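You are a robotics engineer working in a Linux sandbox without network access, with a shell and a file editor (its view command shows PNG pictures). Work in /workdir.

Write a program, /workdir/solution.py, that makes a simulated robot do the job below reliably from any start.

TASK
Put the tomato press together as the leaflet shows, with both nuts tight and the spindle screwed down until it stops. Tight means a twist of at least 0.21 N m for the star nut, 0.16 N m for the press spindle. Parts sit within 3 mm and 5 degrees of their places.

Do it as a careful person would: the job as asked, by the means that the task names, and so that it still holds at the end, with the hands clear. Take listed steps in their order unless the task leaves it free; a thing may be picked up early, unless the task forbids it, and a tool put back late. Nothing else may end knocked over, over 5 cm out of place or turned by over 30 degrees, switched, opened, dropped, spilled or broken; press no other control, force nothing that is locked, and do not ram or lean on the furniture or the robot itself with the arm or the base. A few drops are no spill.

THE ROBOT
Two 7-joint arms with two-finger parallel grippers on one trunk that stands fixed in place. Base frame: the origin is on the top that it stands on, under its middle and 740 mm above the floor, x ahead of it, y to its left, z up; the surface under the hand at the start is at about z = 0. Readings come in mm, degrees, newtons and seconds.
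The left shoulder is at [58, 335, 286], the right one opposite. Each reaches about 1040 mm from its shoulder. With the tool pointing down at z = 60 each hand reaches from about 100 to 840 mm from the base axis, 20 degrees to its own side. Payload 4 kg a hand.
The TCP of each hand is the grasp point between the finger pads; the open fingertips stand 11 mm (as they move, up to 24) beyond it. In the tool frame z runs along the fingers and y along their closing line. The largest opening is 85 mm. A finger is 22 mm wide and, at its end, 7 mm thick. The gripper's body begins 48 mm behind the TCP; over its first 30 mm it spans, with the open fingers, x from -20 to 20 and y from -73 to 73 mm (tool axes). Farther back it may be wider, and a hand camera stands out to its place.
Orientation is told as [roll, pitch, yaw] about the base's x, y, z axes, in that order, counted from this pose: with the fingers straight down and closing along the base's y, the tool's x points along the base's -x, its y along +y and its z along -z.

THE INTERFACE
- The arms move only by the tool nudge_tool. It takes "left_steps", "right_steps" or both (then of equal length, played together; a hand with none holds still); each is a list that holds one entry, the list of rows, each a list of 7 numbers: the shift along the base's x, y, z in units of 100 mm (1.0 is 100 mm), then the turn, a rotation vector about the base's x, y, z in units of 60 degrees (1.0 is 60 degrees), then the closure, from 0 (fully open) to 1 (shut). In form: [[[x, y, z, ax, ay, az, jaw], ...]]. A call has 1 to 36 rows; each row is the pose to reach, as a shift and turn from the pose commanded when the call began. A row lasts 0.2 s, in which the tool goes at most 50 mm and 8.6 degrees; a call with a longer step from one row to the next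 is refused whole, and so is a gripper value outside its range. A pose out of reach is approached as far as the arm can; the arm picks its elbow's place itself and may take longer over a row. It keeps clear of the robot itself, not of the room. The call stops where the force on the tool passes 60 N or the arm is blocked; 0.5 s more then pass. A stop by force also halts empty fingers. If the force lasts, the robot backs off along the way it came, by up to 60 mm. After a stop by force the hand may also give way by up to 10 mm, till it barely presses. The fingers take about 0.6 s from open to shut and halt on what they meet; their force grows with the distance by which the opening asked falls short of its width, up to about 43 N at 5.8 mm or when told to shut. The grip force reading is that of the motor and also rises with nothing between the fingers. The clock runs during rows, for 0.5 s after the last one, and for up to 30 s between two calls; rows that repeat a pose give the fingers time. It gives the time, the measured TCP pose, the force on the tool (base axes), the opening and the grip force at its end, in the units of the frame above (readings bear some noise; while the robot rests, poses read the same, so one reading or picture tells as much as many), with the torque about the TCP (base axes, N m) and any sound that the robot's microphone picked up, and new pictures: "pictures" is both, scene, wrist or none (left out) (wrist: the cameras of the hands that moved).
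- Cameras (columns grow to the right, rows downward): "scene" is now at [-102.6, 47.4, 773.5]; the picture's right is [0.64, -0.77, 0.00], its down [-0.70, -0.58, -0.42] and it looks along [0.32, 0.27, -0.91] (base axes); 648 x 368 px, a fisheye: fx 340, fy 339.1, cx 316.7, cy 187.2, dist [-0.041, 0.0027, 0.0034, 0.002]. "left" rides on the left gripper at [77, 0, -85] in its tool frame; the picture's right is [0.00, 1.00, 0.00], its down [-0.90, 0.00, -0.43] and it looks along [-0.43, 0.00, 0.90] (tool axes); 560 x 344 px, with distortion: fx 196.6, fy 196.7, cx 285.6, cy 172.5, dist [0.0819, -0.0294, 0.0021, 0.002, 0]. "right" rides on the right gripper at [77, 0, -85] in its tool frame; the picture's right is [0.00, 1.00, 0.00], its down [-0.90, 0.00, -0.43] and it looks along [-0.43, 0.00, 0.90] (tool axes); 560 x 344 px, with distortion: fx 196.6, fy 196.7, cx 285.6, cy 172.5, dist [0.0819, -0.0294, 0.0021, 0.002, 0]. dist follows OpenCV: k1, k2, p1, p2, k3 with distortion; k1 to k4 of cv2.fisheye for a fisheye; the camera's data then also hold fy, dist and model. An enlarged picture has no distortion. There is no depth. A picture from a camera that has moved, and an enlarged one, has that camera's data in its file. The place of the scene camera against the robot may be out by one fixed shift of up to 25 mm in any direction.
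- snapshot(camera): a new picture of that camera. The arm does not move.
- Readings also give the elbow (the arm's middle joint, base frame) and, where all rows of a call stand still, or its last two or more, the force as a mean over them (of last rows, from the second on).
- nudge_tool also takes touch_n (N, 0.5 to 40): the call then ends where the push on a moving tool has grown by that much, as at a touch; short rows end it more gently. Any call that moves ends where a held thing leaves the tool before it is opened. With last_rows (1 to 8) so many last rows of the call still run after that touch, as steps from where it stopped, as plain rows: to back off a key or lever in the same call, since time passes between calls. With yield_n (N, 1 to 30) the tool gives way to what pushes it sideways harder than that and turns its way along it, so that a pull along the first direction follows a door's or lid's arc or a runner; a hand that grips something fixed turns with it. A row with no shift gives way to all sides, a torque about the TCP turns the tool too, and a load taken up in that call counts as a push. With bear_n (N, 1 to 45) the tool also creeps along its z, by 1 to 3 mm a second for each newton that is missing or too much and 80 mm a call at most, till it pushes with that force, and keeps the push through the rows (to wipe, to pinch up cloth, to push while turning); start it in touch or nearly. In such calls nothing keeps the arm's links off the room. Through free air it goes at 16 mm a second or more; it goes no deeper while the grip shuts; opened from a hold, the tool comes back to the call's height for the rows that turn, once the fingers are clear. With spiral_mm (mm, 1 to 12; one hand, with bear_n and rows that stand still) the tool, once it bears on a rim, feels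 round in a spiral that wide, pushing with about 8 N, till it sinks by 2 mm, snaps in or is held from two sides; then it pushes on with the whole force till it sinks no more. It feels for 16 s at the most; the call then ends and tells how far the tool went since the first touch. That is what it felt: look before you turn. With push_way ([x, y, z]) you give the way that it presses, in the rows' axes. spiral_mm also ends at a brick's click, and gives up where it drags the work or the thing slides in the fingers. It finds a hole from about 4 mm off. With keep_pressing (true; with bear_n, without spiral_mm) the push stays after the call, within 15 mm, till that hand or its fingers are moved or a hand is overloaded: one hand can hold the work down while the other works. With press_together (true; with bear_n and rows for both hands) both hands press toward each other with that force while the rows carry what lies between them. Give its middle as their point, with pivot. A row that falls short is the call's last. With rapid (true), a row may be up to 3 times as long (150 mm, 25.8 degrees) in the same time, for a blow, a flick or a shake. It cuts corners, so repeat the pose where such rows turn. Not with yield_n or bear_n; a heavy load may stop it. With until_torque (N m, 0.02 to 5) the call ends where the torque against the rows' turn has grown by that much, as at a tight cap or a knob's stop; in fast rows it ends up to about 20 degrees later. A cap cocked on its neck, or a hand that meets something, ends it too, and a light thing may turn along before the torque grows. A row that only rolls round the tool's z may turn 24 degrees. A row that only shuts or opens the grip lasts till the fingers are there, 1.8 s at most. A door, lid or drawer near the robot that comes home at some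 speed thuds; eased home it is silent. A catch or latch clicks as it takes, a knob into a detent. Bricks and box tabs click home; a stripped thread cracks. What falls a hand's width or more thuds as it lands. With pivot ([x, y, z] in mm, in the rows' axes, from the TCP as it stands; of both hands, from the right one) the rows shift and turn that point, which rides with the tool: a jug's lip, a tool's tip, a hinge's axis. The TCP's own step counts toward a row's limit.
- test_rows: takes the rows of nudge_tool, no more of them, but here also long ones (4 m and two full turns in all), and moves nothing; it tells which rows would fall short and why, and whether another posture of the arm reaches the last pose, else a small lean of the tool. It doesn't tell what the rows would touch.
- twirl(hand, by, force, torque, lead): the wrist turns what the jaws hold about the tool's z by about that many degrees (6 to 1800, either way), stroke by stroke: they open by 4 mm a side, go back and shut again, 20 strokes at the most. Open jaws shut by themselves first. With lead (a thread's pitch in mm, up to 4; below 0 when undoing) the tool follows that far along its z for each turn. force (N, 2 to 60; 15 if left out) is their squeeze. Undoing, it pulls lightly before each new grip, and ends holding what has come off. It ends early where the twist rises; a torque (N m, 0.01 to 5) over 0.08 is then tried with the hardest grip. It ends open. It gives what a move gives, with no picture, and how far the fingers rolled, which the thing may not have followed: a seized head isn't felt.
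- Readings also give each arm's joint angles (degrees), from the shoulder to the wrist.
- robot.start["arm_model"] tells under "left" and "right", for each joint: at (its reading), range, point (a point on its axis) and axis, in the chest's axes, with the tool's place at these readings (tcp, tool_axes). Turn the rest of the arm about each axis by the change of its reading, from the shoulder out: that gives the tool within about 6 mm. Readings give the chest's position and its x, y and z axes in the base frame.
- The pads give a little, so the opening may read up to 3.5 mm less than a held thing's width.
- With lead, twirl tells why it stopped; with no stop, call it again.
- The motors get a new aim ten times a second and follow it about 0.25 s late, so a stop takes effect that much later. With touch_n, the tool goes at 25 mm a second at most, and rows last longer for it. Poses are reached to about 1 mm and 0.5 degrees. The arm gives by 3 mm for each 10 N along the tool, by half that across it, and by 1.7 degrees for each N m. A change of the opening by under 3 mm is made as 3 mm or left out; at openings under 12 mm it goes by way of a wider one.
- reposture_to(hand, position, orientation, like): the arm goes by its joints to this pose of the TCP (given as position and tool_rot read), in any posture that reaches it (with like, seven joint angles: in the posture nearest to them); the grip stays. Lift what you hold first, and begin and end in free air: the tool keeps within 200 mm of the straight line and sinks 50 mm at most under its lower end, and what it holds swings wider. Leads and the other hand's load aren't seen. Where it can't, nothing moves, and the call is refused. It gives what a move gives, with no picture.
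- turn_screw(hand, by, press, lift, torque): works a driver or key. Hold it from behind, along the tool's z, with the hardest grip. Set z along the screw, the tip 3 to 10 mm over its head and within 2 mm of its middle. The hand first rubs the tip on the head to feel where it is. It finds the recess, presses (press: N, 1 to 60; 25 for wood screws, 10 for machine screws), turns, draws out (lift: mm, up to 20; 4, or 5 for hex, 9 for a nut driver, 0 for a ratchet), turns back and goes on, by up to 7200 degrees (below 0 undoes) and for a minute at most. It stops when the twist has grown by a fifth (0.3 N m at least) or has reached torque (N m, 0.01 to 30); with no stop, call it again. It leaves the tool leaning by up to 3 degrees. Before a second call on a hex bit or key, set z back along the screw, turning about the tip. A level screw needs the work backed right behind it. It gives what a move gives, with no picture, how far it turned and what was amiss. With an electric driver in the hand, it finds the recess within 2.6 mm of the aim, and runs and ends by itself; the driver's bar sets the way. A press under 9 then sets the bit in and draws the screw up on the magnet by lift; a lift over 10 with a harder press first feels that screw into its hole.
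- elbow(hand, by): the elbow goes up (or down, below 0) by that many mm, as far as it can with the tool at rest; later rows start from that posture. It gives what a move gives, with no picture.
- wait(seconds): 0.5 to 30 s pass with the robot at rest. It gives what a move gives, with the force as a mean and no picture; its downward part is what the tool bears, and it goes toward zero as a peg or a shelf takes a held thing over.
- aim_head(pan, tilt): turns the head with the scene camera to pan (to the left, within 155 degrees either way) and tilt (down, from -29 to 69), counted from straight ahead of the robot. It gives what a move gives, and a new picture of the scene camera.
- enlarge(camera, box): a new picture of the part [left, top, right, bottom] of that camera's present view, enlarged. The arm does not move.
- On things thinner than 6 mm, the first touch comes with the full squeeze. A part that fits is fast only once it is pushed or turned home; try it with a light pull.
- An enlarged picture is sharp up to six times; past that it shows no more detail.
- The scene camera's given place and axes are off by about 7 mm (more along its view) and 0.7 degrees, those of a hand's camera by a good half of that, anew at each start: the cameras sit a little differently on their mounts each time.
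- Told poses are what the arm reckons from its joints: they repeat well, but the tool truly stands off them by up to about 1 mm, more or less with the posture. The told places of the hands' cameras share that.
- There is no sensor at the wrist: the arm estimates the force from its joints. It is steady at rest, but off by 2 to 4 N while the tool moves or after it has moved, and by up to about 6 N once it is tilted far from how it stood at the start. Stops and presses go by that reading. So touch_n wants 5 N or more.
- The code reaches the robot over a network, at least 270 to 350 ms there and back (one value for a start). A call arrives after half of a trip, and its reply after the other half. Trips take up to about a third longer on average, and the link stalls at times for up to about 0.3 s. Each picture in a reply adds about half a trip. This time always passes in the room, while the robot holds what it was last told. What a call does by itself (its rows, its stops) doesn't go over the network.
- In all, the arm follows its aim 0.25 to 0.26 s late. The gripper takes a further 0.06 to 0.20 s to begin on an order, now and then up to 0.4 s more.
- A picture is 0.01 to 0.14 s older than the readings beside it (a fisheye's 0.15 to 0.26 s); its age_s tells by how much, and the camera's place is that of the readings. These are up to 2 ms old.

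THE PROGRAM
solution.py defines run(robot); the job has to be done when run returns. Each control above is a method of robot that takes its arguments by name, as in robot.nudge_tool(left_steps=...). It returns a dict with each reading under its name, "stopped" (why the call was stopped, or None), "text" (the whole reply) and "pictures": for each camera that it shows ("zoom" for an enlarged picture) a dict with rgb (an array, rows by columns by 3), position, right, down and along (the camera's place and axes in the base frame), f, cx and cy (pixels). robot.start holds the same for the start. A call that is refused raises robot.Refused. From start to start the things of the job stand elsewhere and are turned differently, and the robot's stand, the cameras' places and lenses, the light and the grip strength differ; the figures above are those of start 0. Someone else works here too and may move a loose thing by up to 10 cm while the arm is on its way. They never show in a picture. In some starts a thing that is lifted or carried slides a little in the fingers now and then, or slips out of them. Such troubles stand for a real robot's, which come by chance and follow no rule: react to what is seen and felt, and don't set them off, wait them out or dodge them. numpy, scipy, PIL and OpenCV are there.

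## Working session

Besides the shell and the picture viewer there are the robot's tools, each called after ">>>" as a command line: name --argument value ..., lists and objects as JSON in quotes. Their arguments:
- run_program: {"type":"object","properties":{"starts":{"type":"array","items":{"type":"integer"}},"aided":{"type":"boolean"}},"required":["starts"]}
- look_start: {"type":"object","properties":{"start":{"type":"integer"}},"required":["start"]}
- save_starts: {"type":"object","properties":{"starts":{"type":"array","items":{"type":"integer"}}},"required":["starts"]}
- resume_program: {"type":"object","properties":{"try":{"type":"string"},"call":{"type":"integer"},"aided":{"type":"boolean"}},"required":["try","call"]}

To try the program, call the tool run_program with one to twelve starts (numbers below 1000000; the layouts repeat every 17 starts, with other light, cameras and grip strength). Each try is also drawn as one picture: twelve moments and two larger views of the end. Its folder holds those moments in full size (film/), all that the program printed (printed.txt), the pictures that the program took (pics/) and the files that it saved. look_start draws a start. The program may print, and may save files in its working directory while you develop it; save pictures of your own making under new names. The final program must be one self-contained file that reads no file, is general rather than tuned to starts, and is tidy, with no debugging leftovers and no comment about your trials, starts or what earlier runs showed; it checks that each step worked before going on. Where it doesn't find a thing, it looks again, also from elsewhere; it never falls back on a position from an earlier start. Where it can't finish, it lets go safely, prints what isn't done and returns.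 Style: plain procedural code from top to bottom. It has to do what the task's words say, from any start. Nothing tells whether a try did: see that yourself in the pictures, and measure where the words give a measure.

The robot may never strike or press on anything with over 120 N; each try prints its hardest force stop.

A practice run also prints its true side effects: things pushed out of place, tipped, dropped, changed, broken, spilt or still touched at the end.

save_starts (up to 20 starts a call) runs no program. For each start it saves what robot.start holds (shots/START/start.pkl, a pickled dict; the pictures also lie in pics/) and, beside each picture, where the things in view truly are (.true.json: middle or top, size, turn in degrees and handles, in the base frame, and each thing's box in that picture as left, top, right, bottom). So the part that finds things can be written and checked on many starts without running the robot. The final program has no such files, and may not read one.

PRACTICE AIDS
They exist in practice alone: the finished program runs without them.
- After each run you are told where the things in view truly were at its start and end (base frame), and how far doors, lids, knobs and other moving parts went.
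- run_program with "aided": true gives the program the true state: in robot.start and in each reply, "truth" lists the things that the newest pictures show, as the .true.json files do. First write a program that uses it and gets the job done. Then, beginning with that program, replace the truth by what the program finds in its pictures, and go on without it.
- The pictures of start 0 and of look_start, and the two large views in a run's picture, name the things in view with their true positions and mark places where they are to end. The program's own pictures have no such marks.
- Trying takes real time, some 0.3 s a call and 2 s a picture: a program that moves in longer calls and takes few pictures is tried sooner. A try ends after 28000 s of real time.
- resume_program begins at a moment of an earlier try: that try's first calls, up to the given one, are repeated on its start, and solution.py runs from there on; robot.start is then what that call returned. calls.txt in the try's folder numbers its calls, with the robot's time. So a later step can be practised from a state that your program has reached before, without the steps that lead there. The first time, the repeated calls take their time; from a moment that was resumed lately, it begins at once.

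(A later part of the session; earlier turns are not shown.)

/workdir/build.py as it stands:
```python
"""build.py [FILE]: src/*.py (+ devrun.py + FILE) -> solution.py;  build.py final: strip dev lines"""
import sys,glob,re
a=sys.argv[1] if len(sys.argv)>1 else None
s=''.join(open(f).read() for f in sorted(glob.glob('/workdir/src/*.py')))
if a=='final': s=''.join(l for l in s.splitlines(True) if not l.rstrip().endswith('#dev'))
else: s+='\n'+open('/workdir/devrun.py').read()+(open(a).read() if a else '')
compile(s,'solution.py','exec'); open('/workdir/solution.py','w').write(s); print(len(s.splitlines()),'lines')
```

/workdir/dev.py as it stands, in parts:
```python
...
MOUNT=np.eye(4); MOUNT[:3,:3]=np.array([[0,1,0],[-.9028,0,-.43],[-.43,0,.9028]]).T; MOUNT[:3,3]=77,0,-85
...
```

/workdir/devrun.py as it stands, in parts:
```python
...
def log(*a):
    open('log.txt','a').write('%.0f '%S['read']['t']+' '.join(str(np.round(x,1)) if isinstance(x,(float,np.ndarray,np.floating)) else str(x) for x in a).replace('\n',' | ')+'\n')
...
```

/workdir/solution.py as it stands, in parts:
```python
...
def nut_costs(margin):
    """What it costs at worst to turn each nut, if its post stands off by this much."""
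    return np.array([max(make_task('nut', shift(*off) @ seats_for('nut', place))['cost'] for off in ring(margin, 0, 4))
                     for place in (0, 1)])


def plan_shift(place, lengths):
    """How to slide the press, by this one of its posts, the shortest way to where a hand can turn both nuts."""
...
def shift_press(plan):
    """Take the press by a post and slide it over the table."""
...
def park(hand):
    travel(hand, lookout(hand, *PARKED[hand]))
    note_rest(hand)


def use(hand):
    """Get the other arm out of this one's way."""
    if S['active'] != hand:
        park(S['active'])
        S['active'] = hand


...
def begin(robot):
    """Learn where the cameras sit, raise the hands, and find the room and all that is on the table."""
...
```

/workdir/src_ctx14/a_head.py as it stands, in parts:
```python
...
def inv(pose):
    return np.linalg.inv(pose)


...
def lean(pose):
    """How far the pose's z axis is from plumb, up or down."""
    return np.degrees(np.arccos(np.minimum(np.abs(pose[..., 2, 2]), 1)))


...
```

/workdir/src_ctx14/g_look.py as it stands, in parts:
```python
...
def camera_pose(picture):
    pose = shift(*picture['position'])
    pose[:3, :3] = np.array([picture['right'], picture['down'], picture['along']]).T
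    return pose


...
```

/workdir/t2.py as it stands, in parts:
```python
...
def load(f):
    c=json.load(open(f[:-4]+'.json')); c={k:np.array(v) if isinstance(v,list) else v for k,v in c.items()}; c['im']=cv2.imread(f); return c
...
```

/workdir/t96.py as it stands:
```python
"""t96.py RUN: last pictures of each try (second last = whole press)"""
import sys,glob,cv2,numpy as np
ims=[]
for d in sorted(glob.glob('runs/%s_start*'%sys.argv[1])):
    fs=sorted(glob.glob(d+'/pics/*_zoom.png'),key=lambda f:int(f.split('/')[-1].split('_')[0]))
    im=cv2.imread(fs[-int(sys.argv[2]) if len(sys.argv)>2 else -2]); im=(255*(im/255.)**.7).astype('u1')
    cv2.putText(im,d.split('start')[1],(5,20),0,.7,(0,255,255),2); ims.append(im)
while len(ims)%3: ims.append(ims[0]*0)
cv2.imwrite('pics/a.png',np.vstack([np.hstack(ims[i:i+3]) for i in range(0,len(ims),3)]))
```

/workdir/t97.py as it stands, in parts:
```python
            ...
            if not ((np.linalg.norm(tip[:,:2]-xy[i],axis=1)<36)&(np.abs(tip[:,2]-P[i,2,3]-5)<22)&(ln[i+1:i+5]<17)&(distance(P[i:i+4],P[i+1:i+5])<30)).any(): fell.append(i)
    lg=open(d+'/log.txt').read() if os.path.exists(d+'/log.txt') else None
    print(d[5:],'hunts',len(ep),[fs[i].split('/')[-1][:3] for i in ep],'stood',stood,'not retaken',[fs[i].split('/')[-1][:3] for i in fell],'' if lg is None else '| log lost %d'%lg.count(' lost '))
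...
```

```bash
cd /workdir && cmp solution.py final_v1.py && echo same; for d in runs/028_start*; do echo -n "$(wc -c < $d/printed.txt)/$(grep -c twirl $d/calls.txt) "; done; echo; python3 t97.py 028 | cut -c1-120; python3 t96.py 028; grep -H " shift \| shifted " runs/0[12]*_start*/log.txt | sed 's/  */ /g; s/runs\///; s/\/log.txt//' | cut -c1-110 | tail -30; grep -n "def plan_shift" -A26 src/i_plan.py
```

```text
same
0/19 0/19 0/19 0/19 0/19 0/19 0/19 0/19 0/19 0/19 0/19 0/19 
028_start224 hunts 0 [] stood 8 not retaken [] 
028_start225 hunts 2 ['152', '659'] stood 9 not retaken [] 
028_start226 hunts 3 ['173', '223', '348'] stood 12 not retaken ['488', '632'] 
028_start227 hunts 0 [] stood 10 not retaken [] 
028_start228 hunts 0 [] stood 10 not retaken [] 
028_start229 hunts 0 [] stood 8 not retaken [] 
028_start230 hunts 0 [] stood 8 not retaken [] 
028_start231 hunts 0 [] stood 5 not retaken [] 
028_start232 hunts 0 [] stood 10 not retaken [] 
028_start233 hunts 2 ['049', '573'] stood 10 not retaken [] 
028_start234 hunts 3 ['193', '590', '616'] stood 11 not retaken [] 
028_start235 hunts 2 ['536', '590'] stood 9 not retaken [] 
028 hunts 12 stood 110 not retaken 2
016_start6:80 shift [40.7 16.8 0. ] left 30.0
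016_start6:88 shifted [35.9 15.9 -1.2] [-12.2 -0.1 -2.6]
019_start57:80 shift [40.7 16.8 0. ] left 30.0
019_start57:87 shifted [36.5 16.8 -2.2] [-10.4 1.5 -1.8]
021_start91:80 shift [40.7 16.8 0. ] left 30.0
021_start91:88 shifted [36.2 16.2 -2.6] [-8. -1.5 1.6]
022_start108:83 shift [40.7 16.8 0. ] left 30.0
022_start108:91 shifted [36.9 16.4 -2.1] [-11.3 1.2 -0.5]
024_start125:86 shift [42.5 17.6 0. ] left 30.0
024_start125:95 shifted [37.8 16.9 -1.5] [-12.4 -0.5 1.5]
342:def plan_shift(place, lengths):
343-    """How to slide the press, by this one of its posts, the shortest way to where a hand can turn both nuts."""
344-    base = things('base')[0]
345-    pose, press, plans = base['pose'], [base] + S['seated'], []
346-    post = seats_for('nut', place)[0, :3, 3] * [1, 1, 0] + 62 * Z
347-    grips = [grip for closing in ring(1.0, 0, 12)[:6] for grip in grips_at(post, Z, closing, [0, 15, -15, 30, -30], 18, DRAGGING)]
348-    holds = np.array([grip['pose'] for grip in grips])
349-    reach = {hand: hand_costs(hand, pose @ holds, 40, []) + [grip['cost'] - SIDE[hand] for grip in grips] for hand in SIDE}
350-    for length in lengths:
351-        for slide in ring(length, 0, 16):
352-            path = np.array([shift(*part * slide) @ pose for part in (0.25, 0.5, 0.75, 1)])
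353-            points = apply(path, thing_points('base'))
354-            if on_table(points, 10).all() and min(room_at(points, press).min(), clutter_room(points).min()) > 4:
355-                move_press(path[-1])
356-                cost = nut_costs(9).sum()
357-                for hand in SIDE if cost < 99 else ():
358-                    costs = reach[hand] + np.max([hand_costs(hand, step @ holds, 40, press) for step in path[1::2]], 0)
359-                    plans += [dict(hand=hand, grip=grips[costs.argmin()], slide=slide, cost=8 * cost + costs.min())] * int(costs.min() < 99)
360-                move_press(pose)
361-        if plans:
362-            return min(plans, key=lambda plan: plan['cost'])
363-    return None
```

View /workdir/pics/a.png

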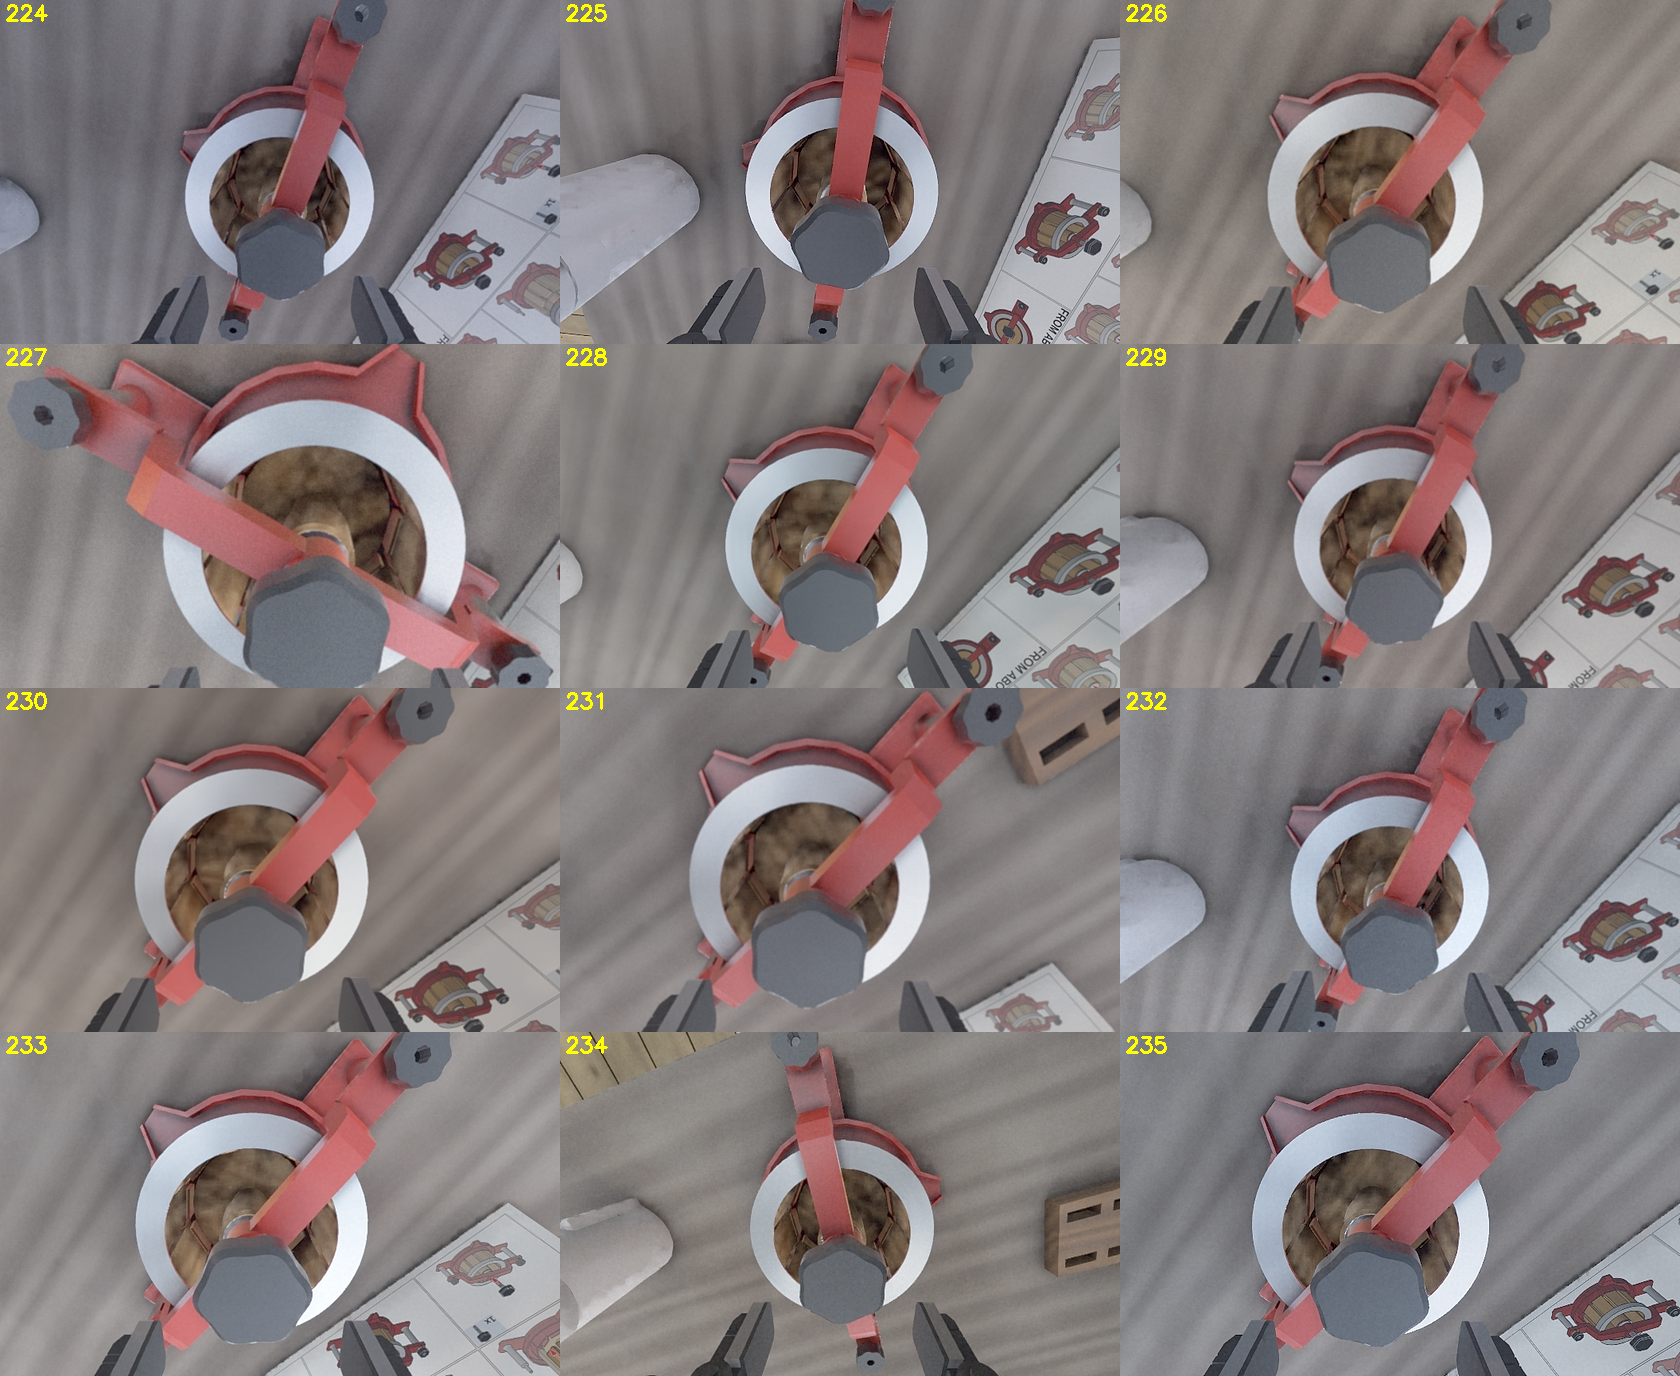

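```bash
cd /workdir && cat > t98.py <<'EOF'
"""t98.py dirs: the inspection picture after each of the two nuts"""
import sys,glob,cv2,numpy as np
ims=[]
for d in sys.argv[1:]:
    d='runs/'+d; calls=[l.split() for l in open(d+'/calls.txt')]
    tw=[int(c[0]) for c in calls if c[-1]=='twirl']; ends=[a for a,b in zip(tw,tw[1:]+[9999]) if b-a>6]
    num={int(f.split('/')[-1].split('_')[0]):f for f in glob.glob(d+'/pics/*_zoom.png')}
    for e in ends[:2]:
        k=sorted(n for n in num if n>=e)[1]
        im=cv2.imread(num[k]); im=cv2.resize((255*(im/255.)**.7).astype('u1'),None,fx=.5,fy=.5,interpolation=cv2.INTER_AREA)
        cv2.putText(im,d.split('start')[1],(5,16),0,.5,(0,255,255),2); ims.append(im)
while len(ims)%4: ims.append(ims[0]*0)
cv2.imwrite('pics/a.png',np.vstack([np.hstack(ims[i:i+4]) for i in range(0,len(ims),4)]))
EOF
python3 t98.py 026_start201 026_start209 028_start226 028_start228 028_start230 028_start231 028_start233 028_start235
cat > tt.py <<'EOF'
from dev import *
for d in ('runs/026_start210','runs/028_start227'):
    fs=sorted(glob.glob(d+'/pics/*_zoom.json'),key=lambda f:int(f.split('/')[-1].split('_')[0]))
    P=np.array([camera_pose(json.load(open(f)))@inv(MOUNT) for f in fs]); print(d)
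    for k in range(11,21): print(' ',fs[k].split('/')[-1][:3],P[k,:3,3].round(),lean(P[k]).round())
EOF
python3 tt.py
```

```text
runs/026_start210
  042 [153. 511. 139.] 30.0
  044 [154. 510. 124.] 30.0
  052 [197. 529. 125.] 30.0
  055 [156.  -2. 153.] 20.0
  057 [157.  -3.  87.] 20.0
  063 [314. 491. 176.] 20.0
  064 [314. 491. 176.] 20.0
  068 [313. 491.  97.] 21.0
  069 [313. 491.  97.] 21.0
  075 [324. 500. 106.] 20.0
runs/028_start227
  039 [152. 513. 139.] 30.0
  041 [153. 509. 124.] 30.0
  049 [195. 527. 124.] 30.0
  052 [189. 521. 138.] 30.0
  054 [188. 521. 124.] 30.0
  062 [207. 528. 124.] 30.0
  065 [153.  -6. 153.] 20.0
  067 [152.  -5.  88.] 20.0
  073 [323. 490. 176.] 20.0
  074 [323. 489. 176.] 20.0
```

View /workdir/pics/a.png

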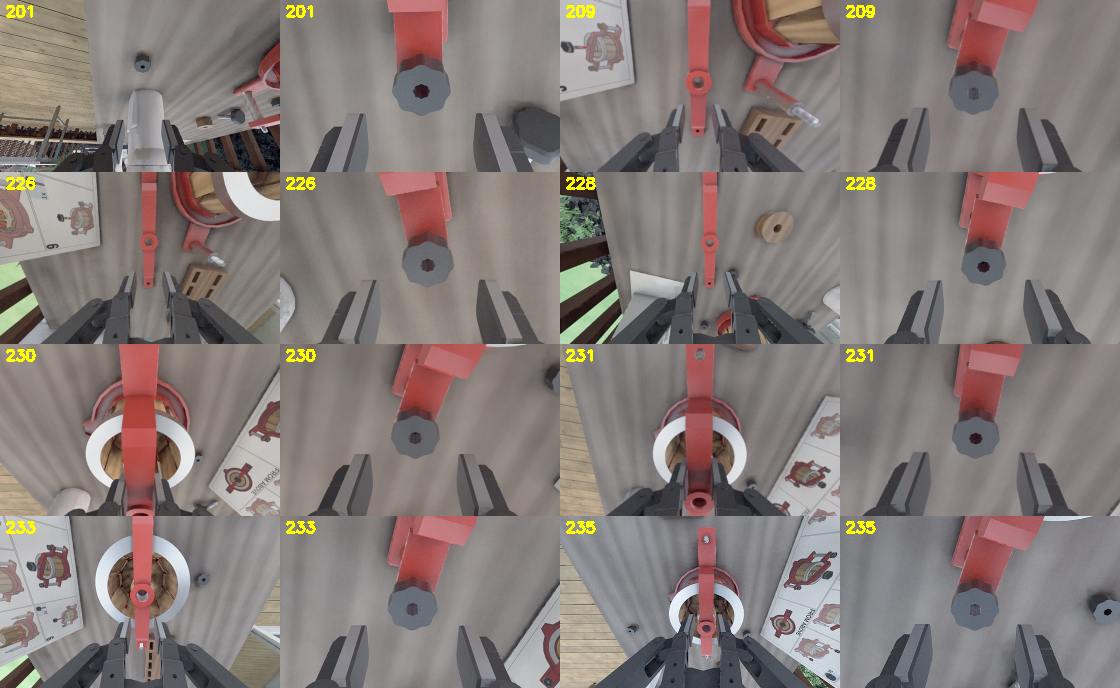

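```bash
cd /workdir && python3 - <<'EOF'
s=open('t98.py').read()
s=s.replace("k=sorted(n for n in num if n>=e)[1]","k=sorted(num)[sum(c[-1]=='enlarge' and int(c[0])<e for c in calls)+1]")
open('t98.py','w').write(s)
EOF
python3 t98.py 026_start201 026_start209 028_start226 028_start228 028_start230 028_start231 028_start233 028_start235
cat > x7.py <<'EOF'
def run(robot):
    begin(robot)
    plan=plan_shift(nut_costs(4).argmax(),[84]); use(plan['hand']); shift_press(plan); park('left')
EOF
python3 build.py x7.py
```

```text
2526 lines
```

View /workdir/pics/a.png

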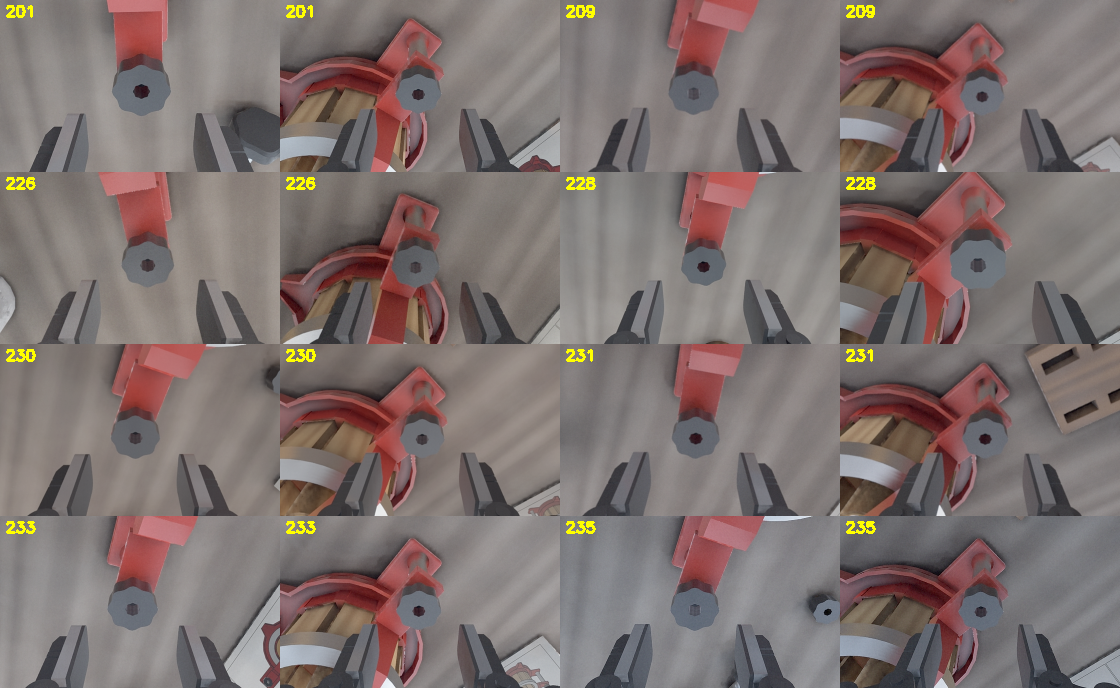

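>>> run_program --starts '[6]' --aided true

```text
start 6: the program crashed; ended at 56 s after 28 calls; force stops 0; side effects: none; picture: runs/029_start6/film.png
truly, at the start (base frame, mm): press base middle [274.0, 492.0, 56.0], turned 178.0 degrees; basket stave middle [-4.0, 862.0, 5.0], turned -70.0 degrees; basket stave middle [120.0, 782.0, 5.0], turned -149.0 degrees; basket stave middle [36.0, 658.0, 5.0], turned 48.0 degrees; basket stave middle [129.0, 945.0, 5.0], turned 1.0 degrees; basket stave middle [103.0, 884.0, 10.0], turned 20.0 degrees; basket stave middle [491.0, 832.0, 5.0], turned 162.0 degrees; basket stave middle [266.0, 942.0, 5.0], turned 76.0 degrees; basket stave middle [242.0, 642.0, 5.0], turned 79.0 degrees; basket stave middle [427.0, 675.0, 5.0], turned 173.0 degrees; basket stave middle [32.0, 511.0, 5.0], turned 149.0 degrees; pressing plate middle [149.0, 13.0, 34.0], turned 141.0 degrees; thrust block middle [40.0, 201.0, 23.0], turned 168.0 degrees; basket hoop middle [286.0, 283.0, 8.0], turned -98.0 degrees; press yoke middle [355.0, 770.0, 32.0], turned -90.0 degrees; star nut middle [130.0, 271.0, 11.0], turned 109.0 degrees
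truly, at the end (base frame, mm): press base middle [274.0, 492.0, 56.0], turned 178.0 degrees; basket stave middle [-4.0, 862.0, 5.0], turned -70.0 degrees; basket stave middle [120.0, 782.0, 5.0], turned -149.0 degrees; basket stave middle [36.0, 658.0, 5.0], turned 48.0 degrees; basket stave middle [129.0, 945.0, 5.0], turned 1.0 degrees; basket stave middle [103.0, 884.0, 10.0], turned 20.0 degrees; basket stave middle [491.0, 832.0, 5.0], turned 162.0 degrees; basket stave middle [266.0, 942.0, 5.0], turned 76.0 degrees; basket stave middle [242.0, 642.0, 5.0], turned 79.0 degrees; basket stave middle [427.0, 675.0, 5.0], turned 173.0 degrees; basket stave middle [32.0, 511.0, 5.0], turned 149.0 degrees; pressing plate middle [149.0, 13.0, 34.0], turned 141.0 degrees; thrust block middle [40.0, 201.0, 23.0], turned 168.0 degrees; basket hoop middle [286.0, 283.0, 8.0], turned -98.0 degrees; press yoke middle [355.0, 770.0, 32.0], turned -90.0 degrees; star nut middle [130.0, 271.0, 11.0], turned 109.0 degrees
Traceback (most recent call last):
  File "solution.py", line 2526, in run
    plan=plan_shift(nut_costs(4).argmax(),[84]); use(plan['hand']); shift_press(plan); park('left')
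                                                     ~~~~^^^^^^^^
TypeError: 'NoneType' object is not subscriptable
```

```bash
cd /workdir && cp final_v1.py solution.py && grep " shift\| base " runs/029_start6/log.txt | sed 's/  */ /g' | cut -c1-150
```

```text
56 fit base [275.2 494.3 56.1] tilt 0.0 blur 2.98 support 0.73 shown 0.94 own 1.00 bare 0.00
56 new base score 0.40
```

```bash
cd /workdir && cat > x7.py <<'EOF'
def run(robot):
    begin(robot)
    place=nut_costs(4).argmax()
    plan=plan_shift(place,[70,66,62]); log('long plan',bool(plan))
    if not plan:
        plan=plan_shift(place,[46]); plan['slide']=plan['slide']*1.5
    use(plan['hand']); shift_press(plan); park('left')
EOF
python3 build.py x7.py
```

```text
2530 lines
```

>>> run_program --starts '[6]' --aided true

```text
start 6: the program ran to its end; ended at 94 s after 39 calls; force stops 0; side effects: none; picture: runs/030_start6/film.png
truly, at the start (base frame, mm): press base middle [274.0, 492.0, 56.0], turned 178.0 degrees; basket stave middle [-4.0, 862.0, 5.0], turned -70.0 degrees; basket stave middle [120.0, 782.0, 5.0], turned -149.0 degrees; basket stave middle [36.0, 658.0, 5.0], turned 48.0 degrees; basket stave middle [129.0, 945.0, 5.0], turned 1.0 degrees; basket stave middle [103.0, 884.0, 10.0], turned 20.0 degrees; basket stave middle [491.0, 832.0, 5.0], turned 162.0 degrees; basket stave middle [266.0, 942.0, 5.0], turned 76.0 degrees; basket stave middle [242.0, 642.0, 5.0], turned 79.0 degrees; basket stave middle [427.0, 675.0, 5.0], turned 173.0 degrees; basket stave middle [32.0, 511.0, 5.0], turned 149.0 degrees; pressing plate middle [149.0, 13.0, 34.0], turned 141.0 degrees; thrust block middle [40.0, 201.0, 23.0], turned 168.0 degrees; basket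 hoop middle [286.0, 283.0, 8.0], turned -98.0 degrees; press yoke middle [355.0, 770.0, 32.0], turned -90.0 degrees; star nut middle [130.0, 271.0, 11.0], turned 109.0 degrees
truly, at the end (base frame, mm): press base middle [330.0, 489.0, 56.0], turned 178.0 degrees; basket stave middle [-4.0, 862.0, 5.0], turned -70.0 degrees; basket stave middle [120.0, 782.0, 5.0], turned -149.0 degrees; basket stave middle [36.0, 658.0, 5.0], turned 48.0 degrees; basket stave middle [129.0, 945.0, 5.0], turned 1.0 degrees; basket stave middle [103.0, 884.0, 10.0], turned 20.0 degrees; basket stave middle [491.0, 832.0, 5.0], turned 162.0 degrees; basket stave middle [266.0, 942.0, 5.0], turned 76.0 degrees; basket stave middle [242.0, 642.0, 5.0], turned 79.0 degrees; basket stave middle [427.0, 675.0, 5.0], turned 173.0 degrees; basket stave middle [32.0, 511.0, 5.0], turned 149.0 degrees; pressing plate middle [149.0, 13.0, 34.0], turned 141.0 degrees; thrust block middle [40.0, 201.0, 23.0], turned 168.0 degrees; basket hoop middle [286.0, 283.0, 8.0], turned -98.0 degrees; press yoke middle [355.0, 770.0, 32.0], turned -90.0 degrees; star nut middle [130.0, 271.0, 11.0], turned 109.0 degrees
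```

```bash
cd /workdir && cp final_v1.py solution.py && grep " shift\|  base \|long plan" runs/030_start6/log.txt | sed 's/  */ /g' | cut -c1-150
```

```text
55 long plan True
76 base [-0.3 -1.6 0.2] [ 0. -0. 0.2] 0.2 support 0.88 TRUE-est [-0.4 -2. -0.2] yaw 178.0 tilt 0 z [0.0, 112.0]
78 base [-0.1 -0.4 -0.4] [ 0. 0. -0.1] -0.4 support 0.85 TRUE-est [-0.4 -1.6 0.4] yaw 178.0 tilt 0 z [0.0, 112.0]
78 shift [62. 0. 0.] left 30.0
87 shifted [56.8 0.5 -1.3] [-13.9 0.5 -1.9]
91 base [-0.8 -3. -0.1] [ 0. 0. -0.5] -0.1 support 0.82 TRUE-est [-0.5 -2.1 0.1] yaw 178.0 tilt 0 z [0.0, 112.0]
```

```bash
cd /workdir && cmp solution.py runs/026_start200/solution.py && cmp solution.py runs/028_start235/solution.py && echo "identical to the file that ran 026 and 028" && python3 -c "import ast;ast.parse(open('solution.py').read());print('parses')" && tail -9 solution.py
```

```text
identical to the file that ran 026 and 028
parses


def run(robot):
    begin(robot)
    for kind, place in JOB:
        if not do_step(kind, place) or not mind_block():
            break
    park(S['active'])
    report()
```

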